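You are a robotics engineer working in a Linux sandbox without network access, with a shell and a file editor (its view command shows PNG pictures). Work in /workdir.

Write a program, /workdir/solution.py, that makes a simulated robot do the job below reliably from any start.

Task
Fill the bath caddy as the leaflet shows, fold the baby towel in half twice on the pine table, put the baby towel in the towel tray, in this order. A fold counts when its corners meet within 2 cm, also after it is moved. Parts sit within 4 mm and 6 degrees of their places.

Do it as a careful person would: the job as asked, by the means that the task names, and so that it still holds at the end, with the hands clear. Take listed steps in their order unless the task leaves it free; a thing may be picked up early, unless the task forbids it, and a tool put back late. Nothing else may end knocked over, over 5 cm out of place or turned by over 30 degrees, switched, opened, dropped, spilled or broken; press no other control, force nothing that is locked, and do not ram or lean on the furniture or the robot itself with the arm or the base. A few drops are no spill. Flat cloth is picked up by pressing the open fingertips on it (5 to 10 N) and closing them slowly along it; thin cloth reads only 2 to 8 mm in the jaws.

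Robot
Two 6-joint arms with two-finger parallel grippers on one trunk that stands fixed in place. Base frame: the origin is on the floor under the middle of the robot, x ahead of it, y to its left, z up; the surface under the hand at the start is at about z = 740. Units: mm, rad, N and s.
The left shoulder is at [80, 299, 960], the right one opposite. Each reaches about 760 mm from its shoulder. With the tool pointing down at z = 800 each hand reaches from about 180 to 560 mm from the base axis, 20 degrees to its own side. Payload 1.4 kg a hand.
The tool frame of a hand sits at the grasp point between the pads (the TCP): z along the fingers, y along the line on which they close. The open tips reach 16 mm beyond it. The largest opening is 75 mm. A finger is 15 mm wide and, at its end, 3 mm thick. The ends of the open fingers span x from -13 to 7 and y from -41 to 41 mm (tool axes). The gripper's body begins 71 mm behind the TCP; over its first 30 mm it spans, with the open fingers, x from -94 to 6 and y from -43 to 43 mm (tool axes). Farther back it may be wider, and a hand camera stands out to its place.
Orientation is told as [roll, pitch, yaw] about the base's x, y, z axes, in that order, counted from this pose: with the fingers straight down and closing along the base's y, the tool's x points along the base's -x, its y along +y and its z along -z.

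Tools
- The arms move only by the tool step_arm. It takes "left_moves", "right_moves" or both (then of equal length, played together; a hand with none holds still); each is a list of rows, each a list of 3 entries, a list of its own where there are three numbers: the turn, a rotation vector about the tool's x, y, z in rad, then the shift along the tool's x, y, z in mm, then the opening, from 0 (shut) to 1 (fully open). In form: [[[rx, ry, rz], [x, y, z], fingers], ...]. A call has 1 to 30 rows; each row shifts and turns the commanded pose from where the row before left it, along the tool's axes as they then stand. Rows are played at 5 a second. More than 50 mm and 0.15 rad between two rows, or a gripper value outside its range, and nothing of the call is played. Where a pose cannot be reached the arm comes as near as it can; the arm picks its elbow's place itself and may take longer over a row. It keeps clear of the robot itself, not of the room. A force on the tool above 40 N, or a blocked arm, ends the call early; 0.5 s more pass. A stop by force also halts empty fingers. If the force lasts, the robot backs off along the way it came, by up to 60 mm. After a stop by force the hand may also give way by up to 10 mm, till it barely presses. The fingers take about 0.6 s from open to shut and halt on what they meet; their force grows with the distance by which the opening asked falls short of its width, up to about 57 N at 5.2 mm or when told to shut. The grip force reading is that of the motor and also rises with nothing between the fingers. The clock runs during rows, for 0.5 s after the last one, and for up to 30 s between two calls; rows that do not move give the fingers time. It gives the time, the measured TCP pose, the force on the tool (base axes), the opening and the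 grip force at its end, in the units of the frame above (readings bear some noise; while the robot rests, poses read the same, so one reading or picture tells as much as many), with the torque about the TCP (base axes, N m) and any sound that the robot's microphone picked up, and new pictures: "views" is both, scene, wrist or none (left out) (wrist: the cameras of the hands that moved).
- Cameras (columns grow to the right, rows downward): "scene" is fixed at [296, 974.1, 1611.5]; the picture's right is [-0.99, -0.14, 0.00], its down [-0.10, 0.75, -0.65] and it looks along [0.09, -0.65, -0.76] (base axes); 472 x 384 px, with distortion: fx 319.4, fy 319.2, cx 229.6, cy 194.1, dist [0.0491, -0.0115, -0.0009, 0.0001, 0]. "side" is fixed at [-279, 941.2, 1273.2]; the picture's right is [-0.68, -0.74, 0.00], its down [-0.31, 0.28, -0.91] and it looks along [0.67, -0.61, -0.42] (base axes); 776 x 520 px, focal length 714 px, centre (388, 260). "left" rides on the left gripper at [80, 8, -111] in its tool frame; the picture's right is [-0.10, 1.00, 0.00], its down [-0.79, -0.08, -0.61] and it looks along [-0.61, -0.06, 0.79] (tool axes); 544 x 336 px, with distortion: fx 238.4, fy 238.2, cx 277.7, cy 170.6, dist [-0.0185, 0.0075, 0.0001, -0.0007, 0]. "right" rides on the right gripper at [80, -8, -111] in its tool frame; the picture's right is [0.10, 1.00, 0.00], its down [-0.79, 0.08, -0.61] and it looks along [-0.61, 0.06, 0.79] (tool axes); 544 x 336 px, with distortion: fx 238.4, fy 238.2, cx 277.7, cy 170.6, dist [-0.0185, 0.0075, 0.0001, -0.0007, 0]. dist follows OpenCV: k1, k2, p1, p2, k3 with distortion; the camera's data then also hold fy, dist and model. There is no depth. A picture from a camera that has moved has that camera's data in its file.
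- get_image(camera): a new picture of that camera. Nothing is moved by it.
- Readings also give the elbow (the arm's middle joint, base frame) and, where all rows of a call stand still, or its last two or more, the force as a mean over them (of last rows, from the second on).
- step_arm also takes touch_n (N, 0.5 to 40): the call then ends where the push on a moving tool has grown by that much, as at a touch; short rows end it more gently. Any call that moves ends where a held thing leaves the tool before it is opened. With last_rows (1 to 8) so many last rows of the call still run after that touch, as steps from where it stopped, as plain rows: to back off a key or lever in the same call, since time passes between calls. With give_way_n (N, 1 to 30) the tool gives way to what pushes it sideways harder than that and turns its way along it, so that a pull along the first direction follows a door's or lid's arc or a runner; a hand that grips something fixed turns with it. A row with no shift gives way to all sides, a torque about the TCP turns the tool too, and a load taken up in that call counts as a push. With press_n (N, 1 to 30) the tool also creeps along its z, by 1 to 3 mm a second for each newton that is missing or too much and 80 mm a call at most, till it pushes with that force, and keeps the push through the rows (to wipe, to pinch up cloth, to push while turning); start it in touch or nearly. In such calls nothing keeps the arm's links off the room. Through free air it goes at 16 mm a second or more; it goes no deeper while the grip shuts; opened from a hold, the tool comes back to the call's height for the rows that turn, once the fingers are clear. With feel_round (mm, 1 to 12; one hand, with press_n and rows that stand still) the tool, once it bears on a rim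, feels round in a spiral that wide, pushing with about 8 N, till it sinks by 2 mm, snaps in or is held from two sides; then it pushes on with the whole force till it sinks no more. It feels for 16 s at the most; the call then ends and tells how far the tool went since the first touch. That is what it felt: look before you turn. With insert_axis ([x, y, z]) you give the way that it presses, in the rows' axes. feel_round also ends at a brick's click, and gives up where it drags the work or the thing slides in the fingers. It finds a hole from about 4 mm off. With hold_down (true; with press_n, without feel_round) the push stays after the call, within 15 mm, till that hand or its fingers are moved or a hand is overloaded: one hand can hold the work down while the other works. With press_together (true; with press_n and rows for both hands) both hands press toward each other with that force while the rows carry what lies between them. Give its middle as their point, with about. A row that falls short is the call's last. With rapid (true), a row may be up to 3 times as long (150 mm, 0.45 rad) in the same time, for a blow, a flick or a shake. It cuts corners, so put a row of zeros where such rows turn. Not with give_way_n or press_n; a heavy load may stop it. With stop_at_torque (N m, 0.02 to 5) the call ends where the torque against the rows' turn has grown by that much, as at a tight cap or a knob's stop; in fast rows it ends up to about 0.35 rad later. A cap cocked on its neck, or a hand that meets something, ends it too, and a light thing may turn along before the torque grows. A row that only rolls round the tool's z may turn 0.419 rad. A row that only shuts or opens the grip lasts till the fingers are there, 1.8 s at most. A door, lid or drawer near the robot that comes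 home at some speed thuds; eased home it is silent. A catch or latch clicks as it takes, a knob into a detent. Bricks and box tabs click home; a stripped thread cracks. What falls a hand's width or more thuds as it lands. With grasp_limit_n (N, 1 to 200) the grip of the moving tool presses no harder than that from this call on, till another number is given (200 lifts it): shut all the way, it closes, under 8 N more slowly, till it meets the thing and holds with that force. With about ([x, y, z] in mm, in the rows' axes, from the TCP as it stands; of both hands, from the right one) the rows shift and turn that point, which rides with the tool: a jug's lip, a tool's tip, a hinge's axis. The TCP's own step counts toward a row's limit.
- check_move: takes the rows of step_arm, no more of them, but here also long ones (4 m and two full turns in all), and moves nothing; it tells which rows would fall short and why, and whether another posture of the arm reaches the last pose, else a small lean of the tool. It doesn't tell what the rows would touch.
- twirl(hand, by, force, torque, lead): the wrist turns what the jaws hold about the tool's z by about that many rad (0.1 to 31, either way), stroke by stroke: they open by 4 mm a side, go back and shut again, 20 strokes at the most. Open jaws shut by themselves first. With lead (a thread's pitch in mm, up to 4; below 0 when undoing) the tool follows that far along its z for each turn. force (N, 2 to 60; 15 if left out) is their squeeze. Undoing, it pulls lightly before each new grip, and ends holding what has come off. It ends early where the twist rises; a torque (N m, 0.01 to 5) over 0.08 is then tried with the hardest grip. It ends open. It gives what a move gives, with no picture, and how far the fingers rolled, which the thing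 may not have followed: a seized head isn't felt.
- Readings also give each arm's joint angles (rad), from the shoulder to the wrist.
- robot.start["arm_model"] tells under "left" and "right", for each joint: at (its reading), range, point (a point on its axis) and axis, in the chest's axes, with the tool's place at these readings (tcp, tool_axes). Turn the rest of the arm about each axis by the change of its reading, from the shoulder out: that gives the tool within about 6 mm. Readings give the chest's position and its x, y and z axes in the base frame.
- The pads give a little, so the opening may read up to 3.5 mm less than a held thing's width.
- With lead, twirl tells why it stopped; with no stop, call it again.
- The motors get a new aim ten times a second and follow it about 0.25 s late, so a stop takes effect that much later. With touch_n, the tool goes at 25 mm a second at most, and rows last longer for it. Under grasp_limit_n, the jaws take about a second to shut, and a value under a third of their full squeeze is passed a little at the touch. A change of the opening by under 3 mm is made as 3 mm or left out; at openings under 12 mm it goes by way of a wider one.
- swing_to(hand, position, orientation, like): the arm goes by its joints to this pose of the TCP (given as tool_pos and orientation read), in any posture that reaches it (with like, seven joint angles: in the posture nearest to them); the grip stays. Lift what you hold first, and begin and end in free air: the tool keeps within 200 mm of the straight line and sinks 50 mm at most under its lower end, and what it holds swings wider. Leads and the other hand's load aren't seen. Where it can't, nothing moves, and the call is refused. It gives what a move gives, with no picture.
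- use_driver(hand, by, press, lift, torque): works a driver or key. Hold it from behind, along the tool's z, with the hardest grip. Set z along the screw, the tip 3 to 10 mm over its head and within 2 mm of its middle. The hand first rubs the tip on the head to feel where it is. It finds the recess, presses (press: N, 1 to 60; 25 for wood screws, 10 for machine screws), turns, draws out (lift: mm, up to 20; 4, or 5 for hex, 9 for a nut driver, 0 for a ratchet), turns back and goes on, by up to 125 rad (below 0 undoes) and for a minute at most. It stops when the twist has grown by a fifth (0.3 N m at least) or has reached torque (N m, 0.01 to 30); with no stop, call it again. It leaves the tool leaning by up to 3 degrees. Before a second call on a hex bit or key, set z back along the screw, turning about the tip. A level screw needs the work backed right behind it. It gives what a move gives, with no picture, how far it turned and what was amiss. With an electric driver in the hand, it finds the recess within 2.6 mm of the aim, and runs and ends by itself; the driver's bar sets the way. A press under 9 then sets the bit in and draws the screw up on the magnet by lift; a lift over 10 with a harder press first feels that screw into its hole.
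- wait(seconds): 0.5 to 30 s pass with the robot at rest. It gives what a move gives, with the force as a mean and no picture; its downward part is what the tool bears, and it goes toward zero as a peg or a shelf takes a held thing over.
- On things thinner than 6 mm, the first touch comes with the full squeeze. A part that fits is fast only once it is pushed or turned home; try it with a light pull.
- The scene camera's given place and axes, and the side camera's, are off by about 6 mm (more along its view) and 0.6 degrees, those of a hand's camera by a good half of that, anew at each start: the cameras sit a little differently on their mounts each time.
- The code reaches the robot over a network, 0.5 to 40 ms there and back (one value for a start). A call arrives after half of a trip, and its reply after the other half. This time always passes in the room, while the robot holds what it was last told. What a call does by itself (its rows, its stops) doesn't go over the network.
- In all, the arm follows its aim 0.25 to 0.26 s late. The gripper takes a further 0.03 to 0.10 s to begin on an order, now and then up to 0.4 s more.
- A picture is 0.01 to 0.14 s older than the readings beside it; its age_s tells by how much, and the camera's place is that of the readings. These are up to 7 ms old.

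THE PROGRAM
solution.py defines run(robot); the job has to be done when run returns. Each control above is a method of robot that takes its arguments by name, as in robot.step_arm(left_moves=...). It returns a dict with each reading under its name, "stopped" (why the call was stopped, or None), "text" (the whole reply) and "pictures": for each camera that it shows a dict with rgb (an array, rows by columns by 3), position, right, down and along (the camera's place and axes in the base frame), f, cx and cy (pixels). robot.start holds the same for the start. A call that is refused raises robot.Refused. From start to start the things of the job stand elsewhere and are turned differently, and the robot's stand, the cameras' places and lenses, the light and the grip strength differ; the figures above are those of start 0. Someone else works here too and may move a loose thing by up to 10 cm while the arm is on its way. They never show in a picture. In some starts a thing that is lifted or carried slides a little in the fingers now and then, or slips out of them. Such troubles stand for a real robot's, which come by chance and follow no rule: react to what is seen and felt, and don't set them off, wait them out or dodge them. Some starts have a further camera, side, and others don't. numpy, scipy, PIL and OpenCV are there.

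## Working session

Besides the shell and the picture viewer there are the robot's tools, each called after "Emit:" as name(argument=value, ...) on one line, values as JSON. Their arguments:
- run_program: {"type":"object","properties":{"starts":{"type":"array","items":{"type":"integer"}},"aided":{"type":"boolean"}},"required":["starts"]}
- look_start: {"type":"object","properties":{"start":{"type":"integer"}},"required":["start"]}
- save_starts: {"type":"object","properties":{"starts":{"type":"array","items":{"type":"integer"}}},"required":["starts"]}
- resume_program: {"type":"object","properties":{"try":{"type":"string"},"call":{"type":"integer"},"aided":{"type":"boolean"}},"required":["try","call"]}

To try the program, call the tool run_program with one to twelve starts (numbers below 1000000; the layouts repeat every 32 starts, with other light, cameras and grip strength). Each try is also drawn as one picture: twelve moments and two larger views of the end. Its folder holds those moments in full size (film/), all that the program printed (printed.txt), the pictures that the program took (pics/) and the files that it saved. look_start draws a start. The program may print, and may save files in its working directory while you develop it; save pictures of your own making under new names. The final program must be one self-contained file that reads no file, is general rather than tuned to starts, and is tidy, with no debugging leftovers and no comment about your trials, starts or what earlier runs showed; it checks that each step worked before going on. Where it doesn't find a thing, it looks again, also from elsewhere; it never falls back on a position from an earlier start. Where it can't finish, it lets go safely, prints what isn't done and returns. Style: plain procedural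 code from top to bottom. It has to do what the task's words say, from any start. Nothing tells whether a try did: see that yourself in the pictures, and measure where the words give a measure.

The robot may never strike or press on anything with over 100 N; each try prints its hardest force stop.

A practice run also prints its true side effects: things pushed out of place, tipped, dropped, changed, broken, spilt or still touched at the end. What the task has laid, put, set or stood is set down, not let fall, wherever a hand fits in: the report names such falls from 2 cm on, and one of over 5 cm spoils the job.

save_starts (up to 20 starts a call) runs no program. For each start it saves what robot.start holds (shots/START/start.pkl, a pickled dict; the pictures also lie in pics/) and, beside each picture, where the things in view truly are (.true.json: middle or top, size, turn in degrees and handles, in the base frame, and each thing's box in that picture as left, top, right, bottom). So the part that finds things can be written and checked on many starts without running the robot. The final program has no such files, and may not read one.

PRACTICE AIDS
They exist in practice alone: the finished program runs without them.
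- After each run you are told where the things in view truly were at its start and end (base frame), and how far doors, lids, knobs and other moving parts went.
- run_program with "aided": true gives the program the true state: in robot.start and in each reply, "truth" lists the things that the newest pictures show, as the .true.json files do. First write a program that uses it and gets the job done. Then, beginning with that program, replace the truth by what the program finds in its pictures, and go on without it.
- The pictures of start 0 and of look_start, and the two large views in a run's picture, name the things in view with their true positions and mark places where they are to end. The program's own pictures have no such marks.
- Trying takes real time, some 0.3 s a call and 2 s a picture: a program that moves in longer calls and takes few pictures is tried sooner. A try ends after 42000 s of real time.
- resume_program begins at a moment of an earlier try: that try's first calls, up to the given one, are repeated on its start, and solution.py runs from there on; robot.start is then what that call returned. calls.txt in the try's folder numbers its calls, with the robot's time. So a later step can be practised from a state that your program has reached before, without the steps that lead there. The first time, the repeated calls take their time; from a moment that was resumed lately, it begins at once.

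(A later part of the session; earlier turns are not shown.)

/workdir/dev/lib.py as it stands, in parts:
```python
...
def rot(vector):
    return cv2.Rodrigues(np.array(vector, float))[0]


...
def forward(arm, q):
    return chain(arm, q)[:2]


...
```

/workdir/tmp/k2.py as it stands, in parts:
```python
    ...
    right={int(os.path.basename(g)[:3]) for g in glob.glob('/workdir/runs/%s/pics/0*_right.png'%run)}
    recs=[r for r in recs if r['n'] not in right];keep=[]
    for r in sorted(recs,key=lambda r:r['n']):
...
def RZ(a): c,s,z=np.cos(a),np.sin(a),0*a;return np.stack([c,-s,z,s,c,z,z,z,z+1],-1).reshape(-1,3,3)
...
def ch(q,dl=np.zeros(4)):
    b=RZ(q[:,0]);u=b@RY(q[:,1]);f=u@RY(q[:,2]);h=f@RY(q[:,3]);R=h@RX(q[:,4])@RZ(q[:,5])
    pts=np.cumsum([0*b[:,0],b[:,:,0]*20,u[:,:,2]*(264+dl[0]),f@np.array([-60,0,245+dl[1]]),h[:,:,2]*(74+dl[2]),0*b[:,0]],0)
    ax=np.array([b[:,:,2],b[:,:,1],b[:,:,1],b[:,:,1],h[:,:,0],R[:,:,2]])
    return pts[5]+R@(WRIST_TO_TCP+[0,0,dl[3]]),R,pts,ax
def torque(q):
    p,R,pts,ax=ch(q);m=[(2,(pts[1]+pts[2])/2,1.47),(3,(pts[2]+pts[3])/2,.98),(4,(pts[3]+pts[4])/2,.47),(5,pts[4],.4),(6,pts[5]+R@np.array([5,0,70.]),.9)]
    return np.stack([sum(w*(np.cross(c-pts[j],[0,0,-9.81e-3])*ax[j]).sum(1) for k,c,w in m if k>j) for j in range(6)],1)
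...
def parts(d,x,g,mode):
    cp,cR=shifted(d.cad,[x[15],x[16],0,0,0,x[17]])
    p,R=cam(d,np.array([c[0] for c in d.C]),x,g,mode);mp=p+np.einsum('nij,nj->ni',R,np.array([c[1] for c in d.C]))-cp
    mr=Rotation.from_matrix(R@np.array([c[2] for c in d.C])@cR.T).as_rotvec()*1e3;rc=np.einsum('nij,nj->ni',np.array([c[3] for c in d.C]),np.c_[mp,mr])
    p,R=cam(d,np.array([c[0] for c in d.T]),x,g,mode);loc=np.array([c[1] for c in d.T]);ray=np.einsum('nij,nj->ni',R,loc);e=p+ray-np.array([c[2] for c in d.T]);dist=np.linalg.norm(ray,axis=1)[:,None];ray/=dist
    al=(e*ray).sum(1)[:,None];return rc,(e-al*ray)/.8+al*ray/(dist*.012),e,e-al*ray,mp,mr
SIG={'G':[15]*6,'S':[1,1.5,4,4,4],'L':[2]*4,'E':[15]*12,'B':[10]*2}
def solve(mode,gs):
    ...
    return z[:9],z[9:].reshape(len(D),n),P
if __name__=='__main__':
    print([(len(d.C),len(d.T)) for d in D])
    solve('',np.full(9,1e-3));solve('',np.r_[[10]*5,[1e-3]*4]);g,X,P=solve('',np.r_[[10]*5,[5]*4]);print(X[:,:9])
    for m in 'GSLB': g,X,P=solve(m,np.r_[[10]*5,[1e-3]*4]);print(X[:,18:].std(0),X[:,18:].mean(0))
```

```bash
cd /workdir/tmp && python3 - <<'E'
s=open('k2.py').read()
s=s.replace("recs=[r for r in recs if r['n'] not in right]","recs=[r for r in recs if np.linalg.norm(forward(L,r['angles']+L.offsets)[0]-r['tool'][0])<60]")
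s=s[:s.index("if __name__")]+'''if __name__=='__main__':
    def show(P):
        q=np.vstack([[c[0] for c in d.T] for d in D]);e=np.vstack([p[3] for p in P]);qc=np.vstack([[c[0] for c in d.C] for d in D]);ec=np.vstack([p[4] for p in P])
        for a,b in((0,.7),(.7,.9),(.9,1.1),(1.1,1.4),(1.4,2),(2,3)):
            m=(q[:,2]>a)&(q[:,2]<b);k=(qc[:,2]>a)&(qc[:,2]<b);print('  q2',a,m.sum(),np.sqrt((e[m]**2).mean(0)),k.sum(),np.sqrt((ec[k]**2).mean(0)))
    g,X,P=solve('',np.full(9,1e-3));show(P);print(X[:,:9]);g,X,P=solve('',np.r_[[10]*5,[5]*4]);show(P)
    for m in sys.argv[1:]: g,X,P=solve(m,np.r_[[10]*5,[1e-3]*4]);print(X[:,18:].std(0),X[:,18:].mean(0));show(P)
'''
open('k2.py','w').write(s)
E
time python3 k2.py G S
```

```text
 cost 9730 g [ 0.  0.  0. -0.  0. -0. -0. -0. -0.] across p50/90 [ 2.7   6.62 10.97] caddy [3.17 6.38]
  q2 0 6 [14.7   2.55  4.03] 2 [3.64 0.37 0.64]
  q2 0.7 11 [4.08 1.05 1.91] 6 [5.28 4.19 2.04]
  q2 0.9 35 [2.37 2.38 2.44] 37 [2.54 3.5  1.73]
  q2 1.1 102 [1.94 2.52 2.22] 92 [2.36 2.77 1.86]
  q2 1.4 140 [2.33 1.85 1.92] 119 [1.92 2.26 1.81]
  q2 2 120 [2.47 3.28 2.07] 101 [3.02 3.27 2.68]
[[  1.66   9.12   7.82  18.5   40.74  -9.47   3.42  -0.67   3.47]
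 [  0.87  -2.96  -5.95 -12.46  -8.24  32.86  -3.39  -0.98  -0.31]
 [ -4.98  10.67  15.84  40.22 -13.49  24.32   5.44  -2.18   1.66]
 [ -3.63   5.31   4.42   8.49 -12.48 -35.13   2.29   0.64  -0.58]
 [  3.45  -7.59  -9.85 -24.69  -3.62  -7.92  -5.4    0.09  -0.96]
 [  1.6   -2.83  -2.15  -4.27 -13.04 -15.36  -0.85  -0.18   0.62]
 [ -2.62   2.51  -0.47  -2.57  -1.57 -26.43   1.03   1.1   -3.5 ]
 [  0.73  -2.69  -3.32 -10.26  -3.67  -0.42  -1.87   0.01  -0.95]
 [ -7.33   7.48   9.59  25.58   4.74  20.13   4.99  -1.42   2.68]]
 cost 9320 g [ 0.15  0.05  6.28 -0.94 35.18 -0.42 -0.06 -0.59 -0.72] across p50/90 [ 2.54  5.97 10.38] caddy [3.19 6.28]
  q2 0 6 [14.45  2.55  3.9 ] 2 [3.11 0.41 0.63]
  q2 0.7 11 [3.99 1.29 1.14] 6 [5.62 4.11 2.02]
  q2 0.9 35 [2.25 2.24 2.11] 37 [2.74 3.47 1.7 ]
  q2 1.1 102 [1.7  2.42 1.87] 92 [2.32 2.78 1.88]
  q2 1.4 140 [2.23 1.83 1.71] 119 [1.62 2.32 1.78]
  q2 2 120 [2.44 3.06 1.87] 101 [2.86 3.21 2.69]
G cost 7329 g [ 0.03  0.05  6.72  2.   -1.4  -0.   -0.   -0.   -0.  ] across p50/90 [2.28 4.76 8.45] caddy [2.15 4.7 ]
[12.75  8.84  1.24  8.88  5.57  5.5 ] [-6.74  3.65 -0.98 -2.4  -0.74 -2.45]
  q2 0 6 [14.37  2.85  3.04] 2 [2.98 0.22 1.31]
  q2 0.7 11 [4.1  0.96 1.65] 6 [5.18 2.27 1.81]
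  q2 0.9 35 [2.41 1.49 2.14] 37 [2.41 1.93 1.41]
  q2 1.1 102 [1.42 1.79 1.61] 92 [1.76 1.36 1.9 ]
  q2 1.4 140 [2.05 1.41 1.67] 119 [1.49 1.35 1.73]
  q2 2 120 [1.97 1.69 2.03] 101 [2.44 1.79 1.86]
S cost 8707 g [ 0.09  0.02  2.78 -0.76 28.26 -0.   -0.   -0.   -0.  ] across p50/90 [ 2.39  5.71 10.46] caddy [3.04 6.24]
[ 0.14  0.94  8.23 11.32  0.45] [ 0.16  0.05  5.34 -1.68  0.26]
  q2 0 6 [15.01  3.68  2.94] 2 [3.38 0.19 0.58]
  q2 0.7 11 [4.51 1.22 1.48] 6 [7.4  3.02 1.24]
  q2 0.9 35 [2.64 2.32 1.9 ] 37 [3.62 3.66 1.29]
  q2 1.1 102 [1.54 2.47 1.71] 92 [2.51 2.92 1.81]
  q2 1.4 140 [2.03 1.81 1.65] 119 [1.95 2.21 1.65]
  q2 2 120 [2.45 2.58 1.75] 101 [3.04 2.77 2.06]
real	2m5.164s
user	2m15.759s
sys	0m0.214s
```

```bash
cd /workdir/tmp && cat > k3.py <<'E'
from k2 import *
def cam(d,q,x,g,mode):
    dq=x[:6]*1e-3+0*q;dl=np.zeros(4);e=x[18:]
    if 'G' in mode: dq=dq+(q-[.3,.5,1.6,.6,0,0])*e[:6]*1e-3;e=e[6:]
    if 'S' in mode: dq=dq+torque(q)*np.r_[0,e[:5]]*1e-3;e=e[5:]
    if 'L' in mode: dl=dl+e[:4];e=e[4:]
    if 'E' in mode: dq=dq+(np.sin(q)*e[:6]+np.cos(q)*e[6:12])*1e-3;e=e[12:]
    p,R,_,_=ch(q+dq,dl);p=p+[60,300,960]+x[6:9];mR=rot(x[12:15]*1e-3)@d.L.given_mount[1]
    if 'R' in mode: p=p+RZ(q[:,0])@np.r_[e[:2],0];e=e[2:]
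    if 'T' in mode: p=p+R@e[:3];e=e[3:]
    if 'K' in mode: p=p+(ch(q)[0]+[60,300,960]+x[6:9]-p)*e[0]*.01;e=e[1:]
    p,R=p+R@(d.L.given_mount[0]+x[9:12]),R@mR
    if 'B' in mode: M=rot(np.r_[e[:2],0]*1e-3);p,R=(p-[60,300,960])@M.T+[60,300,960],M@R
    return p,R
import k2;k2.cam=cam
SIG.update(R=[20]*2,T=[20]*3,K=[100])
def one(d,mode):
    sig=np.r_[15,40,40,100,50,50,25,25,25,3.5,3.5,3.5,6.5,6.5,6.5,.5,.5,6,[s for k in 'GSLERTKB' if k in mode for s in SIG[k]]];x0=np.zeros(len(sig));x0[:6]=d.L.offsets*1e3;x0[6:9]=d.L.shift
    def res(x): a=parts(d,x,None,mode);return np.r_[a[0].ravel(),a[1].ravel(),x/sig]
    r=least_squares(res,x0,loss='soft_l1',f_scale=1.5,x_scale=sig,max_nfev=60);return r.cost,r.x,parts(d,r.x,None,mode)
if __name__=='__main__':
  for d in D: print(d.run,d.L.offsets*1e3,d.L.shift)
  for m in sys.argv[1:]:
    o=[one(d,m) for d in D];print(m,np.array([a[0] for a in o]).round(),'across',np.percentile(np.linalg.norm(np.vstack([a[2][3] for a in o]),axis=1),[50,90,98]),flush=True)
    if m.islower() or m[-1]=='v': print(np.array([np.r_[a[1][:9],a[1][18:]] for a in o]).round())
E
time python3 k3.py v Rv Tv Kv G S L E B
```

```text
049_start34 [ 1.33 -0.71 -1.75 51.   64.44  0.63] [11.24  9.9  -1.19]
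050_start10 [ -0.3    5.01   1.99 -32.96  -9.27  51.23] [-6.36 -3.56  4.55]
050_start11 [ -0.38  -5.54   4.58  94.74 -24.13  42.63] [23.03 -5.53 -3.27]
050_start12 [ -0.6   -0.14  -1.14  19.27 -23.98 -72.2 ] [ 4.01 -0.61 -1.09]
050_start23 [  1.1  -11.31   1.03 -44.85  -7.96 -35.53] [-11.85  -0.18   2.43]
050_start35 [ -0.73   2.43  -0.61 -11.33 -27.94 -42.21] [-2.59 -2.48  3.24]
050_start6 [ -0.35  -1.49  -0.08  -1.63  -5.27 -70.49] [-0.76  2.25  0.85]
050_start8 [ -0.43   3.96   6.62 -36.22  -7.97  -7.93] [-5.57 -0.81  6.77]
050_start9 [ 0.14 -6.86 19.84 33.22  4.8  40.96] [13.93 -0.99  2.14]
v [ 270.  206. 1072.  225.  374.  167.  203.  371.  448.] across [1.32 2.81 6.05]
[[ 25.   5.  -3.  52.  64.   3.  13.   1.  -2.]
 [ -6.  10.  -3. -30. -10.  54.  -6.  -2.   2.]
 [-10.   5.   1.  92. -21.  41.  21.  -0.  -1.]
 [ -6.   9.  -9.  22. -24. -67.   4.  -0.  -2.]
 [ -4.   7.   4. -58.  -8. -25. -11.  -0.   3.]
 [ -5.   5.  -1. -10. -27. -43.  -1.  -2.   0.]
 [ -6.   4.  -7.   2.  -5. -68.  -1.   2.  -2.]
 [ -2.   4.  -0. -27.  -8.  -4.  -5.  -2.   1.]
 [  1.  -3.   7.  46.   5.  45.  14.  -2.  -3.]]
Rv [219. 179. 911. 216. 327. 140. 173. 322. 371.] across [1.22 2.51 4.3 ]
[[ 24.  10. -10.  52.  65.   1.  15.   1.  -4.  -4.   2.]
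 [ -6.  14. -10. -28. -10.  55.  -5.  -1.   1.  -3.  -0.]
 [ -6.  11. -20. 102. -24.  43.  25.   3.  -6.  -9.  -4.]
 [ -7.  10. -13.  23. -24. -68.   5.   0.  -3.  -2.   1.]
 [ -5.  10.  -3. -57.  -5. -26.  -8.  -0.   1.  -4.   2.]
 [ -5.   7. -10.  -6. -27. -43.   1.  -1.  -2.  -4.   0.]
 [ -5.   6. -11.   2.  -4. -69.   1.   2.  -3.  -3.   1.]
 [ -3.   8.  -8. -24.  -8.  -6.  -2.  -0.  -0.  -5.   1.]
 [  2.   0.  -2.  48.   6.  44.  16.  -1.  -5.  -5.   1.]]
Tv [ 268.  204. 1070.  224.  371.  164.  199.  371.  446.] across [1.31 2.81 6.05]
[[ 25.   5.  -3.  52.  64.   4.  13.   1.  -2.   5.  -3.  -7.]
 [ -6.  10.  -3. -30. -10.  53.  -6.  -2.   2.   2.   3.  -4.]
 [-10.   5.   1.  92. -21.  42.  21.  -0.  -1.   7.  -3.  -4.]
 [ -6.   9.  -9.  22. -24. -66.   4.  -0.  -2.   3.  -2.  -2.]
 [ -4.   8.   4. -58.  -8. -25. -10.  -0.   3.   7.   2.  -5.]
 [ -5.   5.  -1. -10. -27. -45.  -1.  -2.   0.   5.   5.  -6.]
 [ -6.   4.  -7.   2.  -5. -67.  -1.   2.  -2.  -8.  -2.   7.]
 [ -2.   4.  -0. -27.  -8.  -5.  -5.  -2.   1.  -1.   2.  -0.]
 [  1.  -3.   7.  46.   5.  46.  14.  -2.  -3.   7.  -2.  -5.]]
Kv [ 256.  195. 1001.  213.  351.  165.  201.  352.  396.] across [1.27 2.63 4.97]
[[  23.    6.   -6.   53.   62.    2.   14.    1.   -3.  -15.]
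 [  -7.   18.   -9.  -33.  -11.   53.   -6.   -2.    2.   31.]
 [  -9.    9.   -8.   94.  -22.   41.   23.    0.   -2.  -23.]
 [  -5.    8.   -8.   21.  -23.  -67.    5.   -0.   -2.  -28.]
 [  -5.   15.   -2.  -62.   -7.  -25.  -10.    1.    3.   30.]
 [  -5.    4.   -1.   -9.  -27.  -43.   -1.   -2.   -0.  -14.]
 [  -2.    3.   -3.    1.   -4.  -64.   -1.    2.   -1. -165.]
 [  -4.   11.   -6.  -29.   -9.   -6.   -5.   -1.    2.   41.]
 [   2.    0.   -1.   46.    5.   44.   15.   -1.   -4.  -37.]]
G [204. 167. 873. 184. 302. 121. 173. 299. 374.] across [1.11 2.35 4.39]
S [210. 157. 939. 169. 310. 121. 165. 293. 370.] across [1.07 2.44 5.34]
L [233. 181. 885. 207. 344. 139. 174. 336. 393.] across [1.21 2.62 4.29]
E [195. 158. 793. 164. 288. 119. 166. 295. 366.] across [1.06 2.51 4.12]
B [172. 175. 960. 197. 163. 117. 113. 278. 249.] across [0.95 2.04 5.03]
real	0m14.324s
user	0m21.432s
sys	0m0.056s
```

```bash
cd /workdir && wc -l src/* dev/*
```

```text
     20 src/p0_head.py
    322 src/p1_arm.py
     29 src/p1b_solids.py
    270 src/p2_cam.py
    162 src/p3_see.py
    146 src/p4_things.py
    200 src/p5_plan.py
    370 src/p6_caddy.py
      0 dev/__pycache__
     27 dev/arm0.py
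      3 dev/build.sh
     97 dev/cadfit.py
     20 dev/cam0.py
    226 dev/cloth.py
     37 dev/common.py
     30 dev/errfit.py
     39 dev/kin.py
   1519 dev/lib.py
     91 dev/spy.py
     26 dev/t_cal.py
     33 dev/t_err.py
     43 dev/t_err2.py
     34 dev/t_err3.py
     36 dev/tail_geo.py
     14 dev/tail_l.py
     19 dev/tail_nudge.py
     12 dev/tail_x.py
   3825 totalwc: dev/__pycache__: Is a directory
```

```bash
cd /workdir && cat src/p0_head.py src/p1_arm.py
```

```text
"""Fill the bath caddy, fold the baby towel twice and lay it in the towel tray.

Both arms are first calibrated on the caddy with their hand cameras. After that every
thing is measured in a picture just before it is gripped, in the hand, and in its place.
Units are mm and rad, in the base frame.
"""
from types import SimpleNamespace as Record

import cv2
import numpy as np
from scipy.optimize import least_squares
from scipy.spatial.transform import Rotation

TABLE = 740.0
UP = np.array([0.0, 0.0, 1.0])


class Trouble(Exception):
    """A step did not work out; the text says why."""


# ---------------------------------------------------------------- kinematics

DOWNWARD = np.diag([-1.0, 1.0, -1.0])
WRIST_TO_TCP = np.array([44.0, 0.0, 166.3])
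FOREARM = np.hypot(60.0, 245.0)
JOINT_LOW = np.array([-1.9, -1.535, 0.035, -1.535, -1.535, -2.059])
JOINT_HIGH = np.array([1.9, 2.059, 3.054, 1.535, 1.535, 2.059])


def rot_x(a):
    c, s = np.cos(a), np.sin(a)
    return np.array([[1, 0, 0], [0, c, -s], [0, s, c]])


def rot_y(a):
    c, s = np.cos(a), np.sin(a)
    return np.array([[c, 0, s], [0, 1, 0], [-s, 0, c]])


def rot_z(a):
    c, s = np.cos(a), np.sin(a)
    return np.array([[c, -s, 0], [s, c, 0], [0, 0, 1]])


def rot(vector):
    return cv2.Rodrigues(np.array(vector, float))[0]


def rot_vector(R):
    return Rotation.from_matrix(R).as_rotvec()


def unit(vector):
    return vector / np.linalg.norm(vector)


def wrap(a, period=2 * np.pi):
    return (a + period / 2) % period - period / 2


def yaw_of(R):
    return np.arctan2(R[1, 0], R[0, 0])


def compose(a, b):
    return a[0] + a[1] @ b[0], a[1] @ b[1]


def invert(pose):
    return -pose[1].T @ pose[0], pose[1].T


def placed(points, pose):
    return points @ pose[1].T + pose[0]


def tool_axes(yaw, lean=0.0):
    """Fingers closing level, across the direction yaw, with their tips leaning toward it."""
    return rot_z(yaw) @ rot_y(-lean) @ DOWNWARD


def shoulder(arm):
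    return np.array([60.0, 300.0 * arm.side, 960.0]) + arm.shift


def heading(arm, point):
    return np.arctan2(point[1] - 300.0 * arm.side, point[0] - 60.0)


def chain(arm, q):
    """The tool's pose, and a point on and the direction of each joint's axis."""
    base = rot_z(q[0])
    upper = base @ rot_y(q[1])
    fore = upper @ rot_y(q[2])
    hand = fore @ rot_y(q[3])
    R = hand @ rot_x(q[4]) @ rot_z(q[5])
    points = shoulder(arm) + np.cumsum(
        [np.zeros(3), base[:, 0] * 20, upper[:, 2] * 264, fore @ [-60, 0, 245], hand[:, 2] * 74, np.zeros(3)], 0)
    axes = np.array([UP, base[:, 1], base[:, 1], base[:, 1], hand[:, 0], R[:, 2]])
    return points[5] + R @ WRIST_TO_TCP, R, points, axes


def forward(arm, q):
    return chain(arm, q)[:2]


def inverse(arm, p, R):
    """Joint angles for a tool pose, or None beyond the arm's length."""
    w = p - R @ WRIST_TO_TCP - shoulder(arm)
    turn = np.arctan2(w[1], w[0])
    M = rot_z(-turn) @ R
    pitch = np.arctan2(M[0, 2], M[2, 2]) % (2 * np.pi)
    N = rot_y(-pitch) @ M
    u, v = np.hypot(w[0], w[1]) - 20 - 74 * np.sin(pitch), w[2] - 74 * np.cos(pitch)
    c = (u * u + v * v - 264 ** 2 - FOREARM ** 2) / (2 * 264 * FOREARM)
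    if abs(c) > 1:
        return None
    bend = np.arccos(c)
    q1 = np.arctan2(u, v) - np.arctan2(FOREARM * np.sin(bend), 264 + FOREARM * np.cos(bend))
    q2 = bend + np.arctan2(60, 245)
    return np.array([turn, q1, q2, pitch - q1 - q2, np.arctan2(-N[1, 2], N[2, 2]), np.arctan2(-N[0, 1], N[0, 0])])


def motors_for(arm, p, R):
    """Motor angles that bring the calibrated tool to a pose, or None."""
    q = inverse(arm, np.asarray(p, float), R)
    return None if q is None else q - arm.offsets


def slack(q):
    """How far a posture is from the ends of the joints and from the stretched elbow."""
    if q is None:
        return -1.0
    return min((q - JOINT_LOW).min(), (JOINT_HIGH - q).min(), (q[2] - 0.42) / 2)


def reaches(arm, p, R, margin=0.04):
    return slack(motors_for(arm, p, R)) > margin


# -------------------------------------------------------------------- motion
# A joint sticks until its command leads it by a certain angle. That lead is added
# to the commands, and trimmed from the readings wherever the arm stops in free air.

GEAR_PLAY = np.array([0.35, 0.06, 0.025, 0.06, 0.1, 0.12])
PLAY_ENDS = np.array([0.008, 0.04, 0.03, 0.03, 0.03, 0.03])
RUN_IN = np.array([0.005, 0.008, 0.008, 0.008, 0.008, 0.008])
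ROW_UNITS = np.repeat([np.radians(0.01), 0.1], 3)


def read_pose(reply, hand):
    R = Rotation.from_euler("xyz", reply[hand + "_orientation"]).as_matrix() @ DOWNWARD
    return np.array(reply[hand + "_tool_pos"], float), R


def take_readings(arm, reply):
    p, R = read_pose(reply, arm.hand)
    q = inverse(arm, p + arm.shift, R)
    arm.q = arm.q if q is None else q
    arm.width = reply[arm.hand + "_gripper_width"]


def new_arm(robot, hand):
    arm = Record(robot=robot, hand=hand, side=1 if hand == "left" else -1, grip=1.0, q=None,
                 offsets=np.zeros(6), shift=np.zeros(3), trim=np.zeros((2, 6)), remainder=np.zeros(6))
    take_readings(arm, robot.start)
    arm.command = arm.q.copy()
    p, R = read_pose(robot.start, hand)
    view = view_of(robot.start["pictures"][hand])
    arm.mount = arm.given_mount = (R.T @ (view.p - p), R.T @ view.R)
    return arm


def gear_angles(arm):
    """The motor angles less the play that the motors' pull takes up."""
    return arm.q - GEAR_PLAY * np.clip(arm.command - arm.q, -PLAY_ENDS, PLAY_ENDS)


def tool_pose(arm):
    return forward(arm, gear_angles(arm) + arm.offsets)


def leads(arm, q):
    """The leads at which the joints begin to turn backward (row 0) and forward (row 1)."""
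    reach = np.linalg.norm((chain(arm, q)[2][4] - shoulder(arm))[:2])
    band = np.array([6.5, 6 + 0.048 * reach, 16.5, 18, 16, 13]) * 1e-3
    middle = np.array([0, -4, 0, -1, 0, 0]) * 1e-3
    return np.array([middle - band, middle + band]) + arm.trim


def row_between(arm, a, b, grip):
    """The row from one joint command to another; what its rounding loses is carried over."""
    (pa, Ra), (pb, Rb) = forward(arm, a), forward(arm, b)
    wanted = np.r_[rot_vector(Ra.T @ Rb), Ra.T @ (pb - pa)] + arm.remainder
    row = np.round(wanted / ROW_UNITS) * ROW_UNITS
    arm.remainder = wanted - row
    return [row[:3].tolist(), row[3:].tolist(), float(grip)]


def regain_command(arm, reply):
    """Where the arm stopped or fell short, the command is unknown: set it to the pose that the arm has."""
    arm.command, arm.remainder = arm.q.copy(), np.zeros(6)
    try:
        take_readings(arm, arm.robot.swing_to(hand=arm.hand, position=reply[arm.hand + "_tool_pos"], like=reply[arm.hand + "_joint angles"],
                                              orientation=reply[arm.hand + "_orientation"]))
    except arm.robot.Refused:
        pass


def play(tracks, **options):
    """Send joint commands. A track is (arm, commands, openings); all are equally long."""
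    arms = [track[0] for track in tracks]
    rows, sent = [], [[arm.command for arm in arms]]
    for k in range(len(tracks[0][1])):
        starts, goals = sent[-1], [np.clip(track[1][k], JOINT_LOW + 0.002, JOINT_HIGH - 0.002) for track in tracks]
        parts = 1
        for arm, a, b in zip(arms, starts, goals):
            (pa, Ra), (pb, Rb) = forward(arm, a), forward(arm, b)
            parts = max(parts, int(np.linalg.norm(pb - pa) / 44) + 1, int(np.linalg.norm(rot_vector(Ra.T @ Rb)) / 0.13) + 1)
        for n in range(parts):
            sent.append([a + (b - a) * (n + 1) / parts for a, b in zip(starts, goals)])
            rows.append([row_between(arm, a, b, track[2][k]) for arm, a, b, track in zip(arms, sent[-2], sent[-1], tracks)])
    for first in range(0, len(rows), 30):
        last = min(first + 30, len(rows))
        reply = arms[0].robot.step_arm(**{arm.hand + "_moves": [row[i] for row in rows[first:last]]
                                          for i, arm in enumerate(arms)}, **options)
        for i, arm in enumerate(arms):
            take_readings(arm, reply)
            arm.command, arm.grip = sent[last][i], rows[last - 1][i][2]
        if reply["stopped"]:
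            for arm in arms:
                regain_command(arm, reply)
            raise Trouble(str(reply["stopped"]))
    return reply


def with_leads(arm, postures):
    """Commands that make the joints follow a list of postures, and each joint's last run in one direction."""
    lead, at, run, commands = arm.command - arm.q, arm.q.copy(), np.zeros(6), []
    for q in postures:
        step = np.where(np.abs(q - at) > 0.0012, q - at, 0)
        backward, onward = leads(arm, q)
        lead = np.where(step > 0, onward, np.where(step < 0, backward, lead))
        run = np.where(run * step < 0, step, run + step)
        at = at + step
        commands.append(at + lead)
    return commands, run


def follow(*tracks, rest=1, learn=0.15, settle=0, **options):
    """Run (arm, postures) tracks together and come to rest; learn is 0 where the tool may touch something.
    Settling rows hardly move, and even out the scatter of the last step."""
    plans = [(arm, *with_leads(arm, postures)) for arm, postures in tracks]
    ends = [0.0005 * (k % 2) for k in range(1, settle + 1)] + [0] * rest
    reply = play([(arm, commands + [commands[-1] + end * np.sign(run) for end in ends], [arm.grip] * (len(commands) + len(ends)))
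                  for arm, commands, run in plans], **options)
    for (arm, postures), (_, _, run) in zip(tracks, plans):
        for j in np.flatnonzero(np.abs(run) > 0.003):
            arm.trim[int(run[j] > 0), j] += learn * np.clip(postures[-1][j] - arm.q[j], -0.02, 0.02)
        arm.trim = arm.trim.clip(-0.03, 0.03)
        if learn and np.abs(postures[-1] - arm.q).max() > 0.05:
            regain_command(arm, reply)
            arm.trim[:] = 0
    return reply


def line(arm, start, end, step, about=np.zeros(3), count=None):
    """Postures on the straight way between two tool poses; about is the tool's point that goes straight."""
    (pa, Ra), (pb, Rb) = start, end
    a, b = pa + Ra @ about, np.asarray(pb, float) + Rb @ about
    turn = rot_vector(Ra.T @ Rb)
    count = count or int(max(np.linalg.norm(b - a) / step, np.linalg.norm(turn) / (step * 0.004))) + 1
    postures = []
    for k in range(1, count + 1):
        R = Ra @ rot(turn * k / count)
        postures.append(motors_for(arm, a + (b - a) * k / count - R @ about, R))
    if min(slack(q) for q in postures) < -0.03:
        raise Trouble("a pose is out of reach")
    return postures


def run_in(arm, p, R, back, rows=4):
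    """Postures that come to a pose from p + back so that every joint ends turning one known way."""
    goal, start = motors_for(arm, p, R), motors_for(arm, p + back, R)
    if goal is None or start is None:
        raise Trouble("a pose is out of reach")
    way = np.where(goal - start < -0.002, -1, 1)
    span = way * np.maximum(np.abs(goal - start), RUN_IN)
    return [goal - span * k / rows for k in (rows, *range(rows, -1, -1))]


def move(arm, p, R, back=None, within=2.0, tries=4, step=30.0, about=np.zeros(3)):
    """Go straight to a pose. With back, arrive from that offset, again and again till the tool's
    point about is within so many mm. Gives the error left."""
    p = np.asarray(p, float)
    if back is None:
        follow((arm, line(arm, tool_pose(arm), (p, R), step, about)))
    for attempt in range(0 if back is None else tries):
        way = line(arm, tool_pose(arm), (p + back, R), step, about)[:-1]
        follow((arm, way + run_in(arm, p, R, back)), learn=0.6 / (1 + 0.4 * attempt), settle=4)
        error = miss(arm, p, R, about)
        if np.linalg.norm(error - 0.6 * back * (error @ back) / (back @ back)) < within:
            break
    return miss(arm, p, R, about)


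def miss(arm, p, R, about=np.zeros(3)):
    """The way from where the tool's point about is to where a pose puts it."""
    at, axes = tool_pose(arm)
    return p - at + (R - axes) @ about


def sink(arm, p, R, about, depth):
    """From a pose that was reached from above, go on down step by step till the tool bears on something.
    Gives the way from that pose to where the tool's point about met it, or to the end."""
    before = motors_for(arm, p, R)
    lead, ways = arm.command - before, [-miss(arm, p, R, about)]
    for drop in np.unique(np.minimum(np.cumsum([3, 3, 3, 3] + [4] * 20), depth)):
        q = line(arm, (p, R), (p - drop * UP, R), 0, count=1)[0]
        play([(arm, [q + lead + end * np.sign(q - before) for end in (0, 0.0005, 0, 0)], [arm.grip] * 4)])
        ways.append(-miss(arm, p, R, about))
        if ways[0][2] - ways[-1][2] < drop - 3.2:
            return np.r_[ways[-2][:2], ways[-1][2]]
        before = q
    return ways[-1]


def joint_line(start, goal, step=0.09):
    count = int(np.abs(goal - start).max() / step) + 1
    return [start + (goal - start) * (k + 1) / count for k in range(count)]


def swing(arm, goal):
    """Go by the joints to a posture."""
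    follow((arm, joint_line(arm.q, goal)), rest=3, learn=0.15)


def set_fingers(arm, opening, rows=1, **options):
    """Go to an opening in mm, evenly over so many rows."""
    grips = np.linspace(min(arm.grip, max(arm.width, opening) / 75), opening / 75, rows + 1)[1:].clip(0, 1)
    return play([(arm, [arm.command] * (rows + 1), [*grips, grips[-1]])], **options)
```

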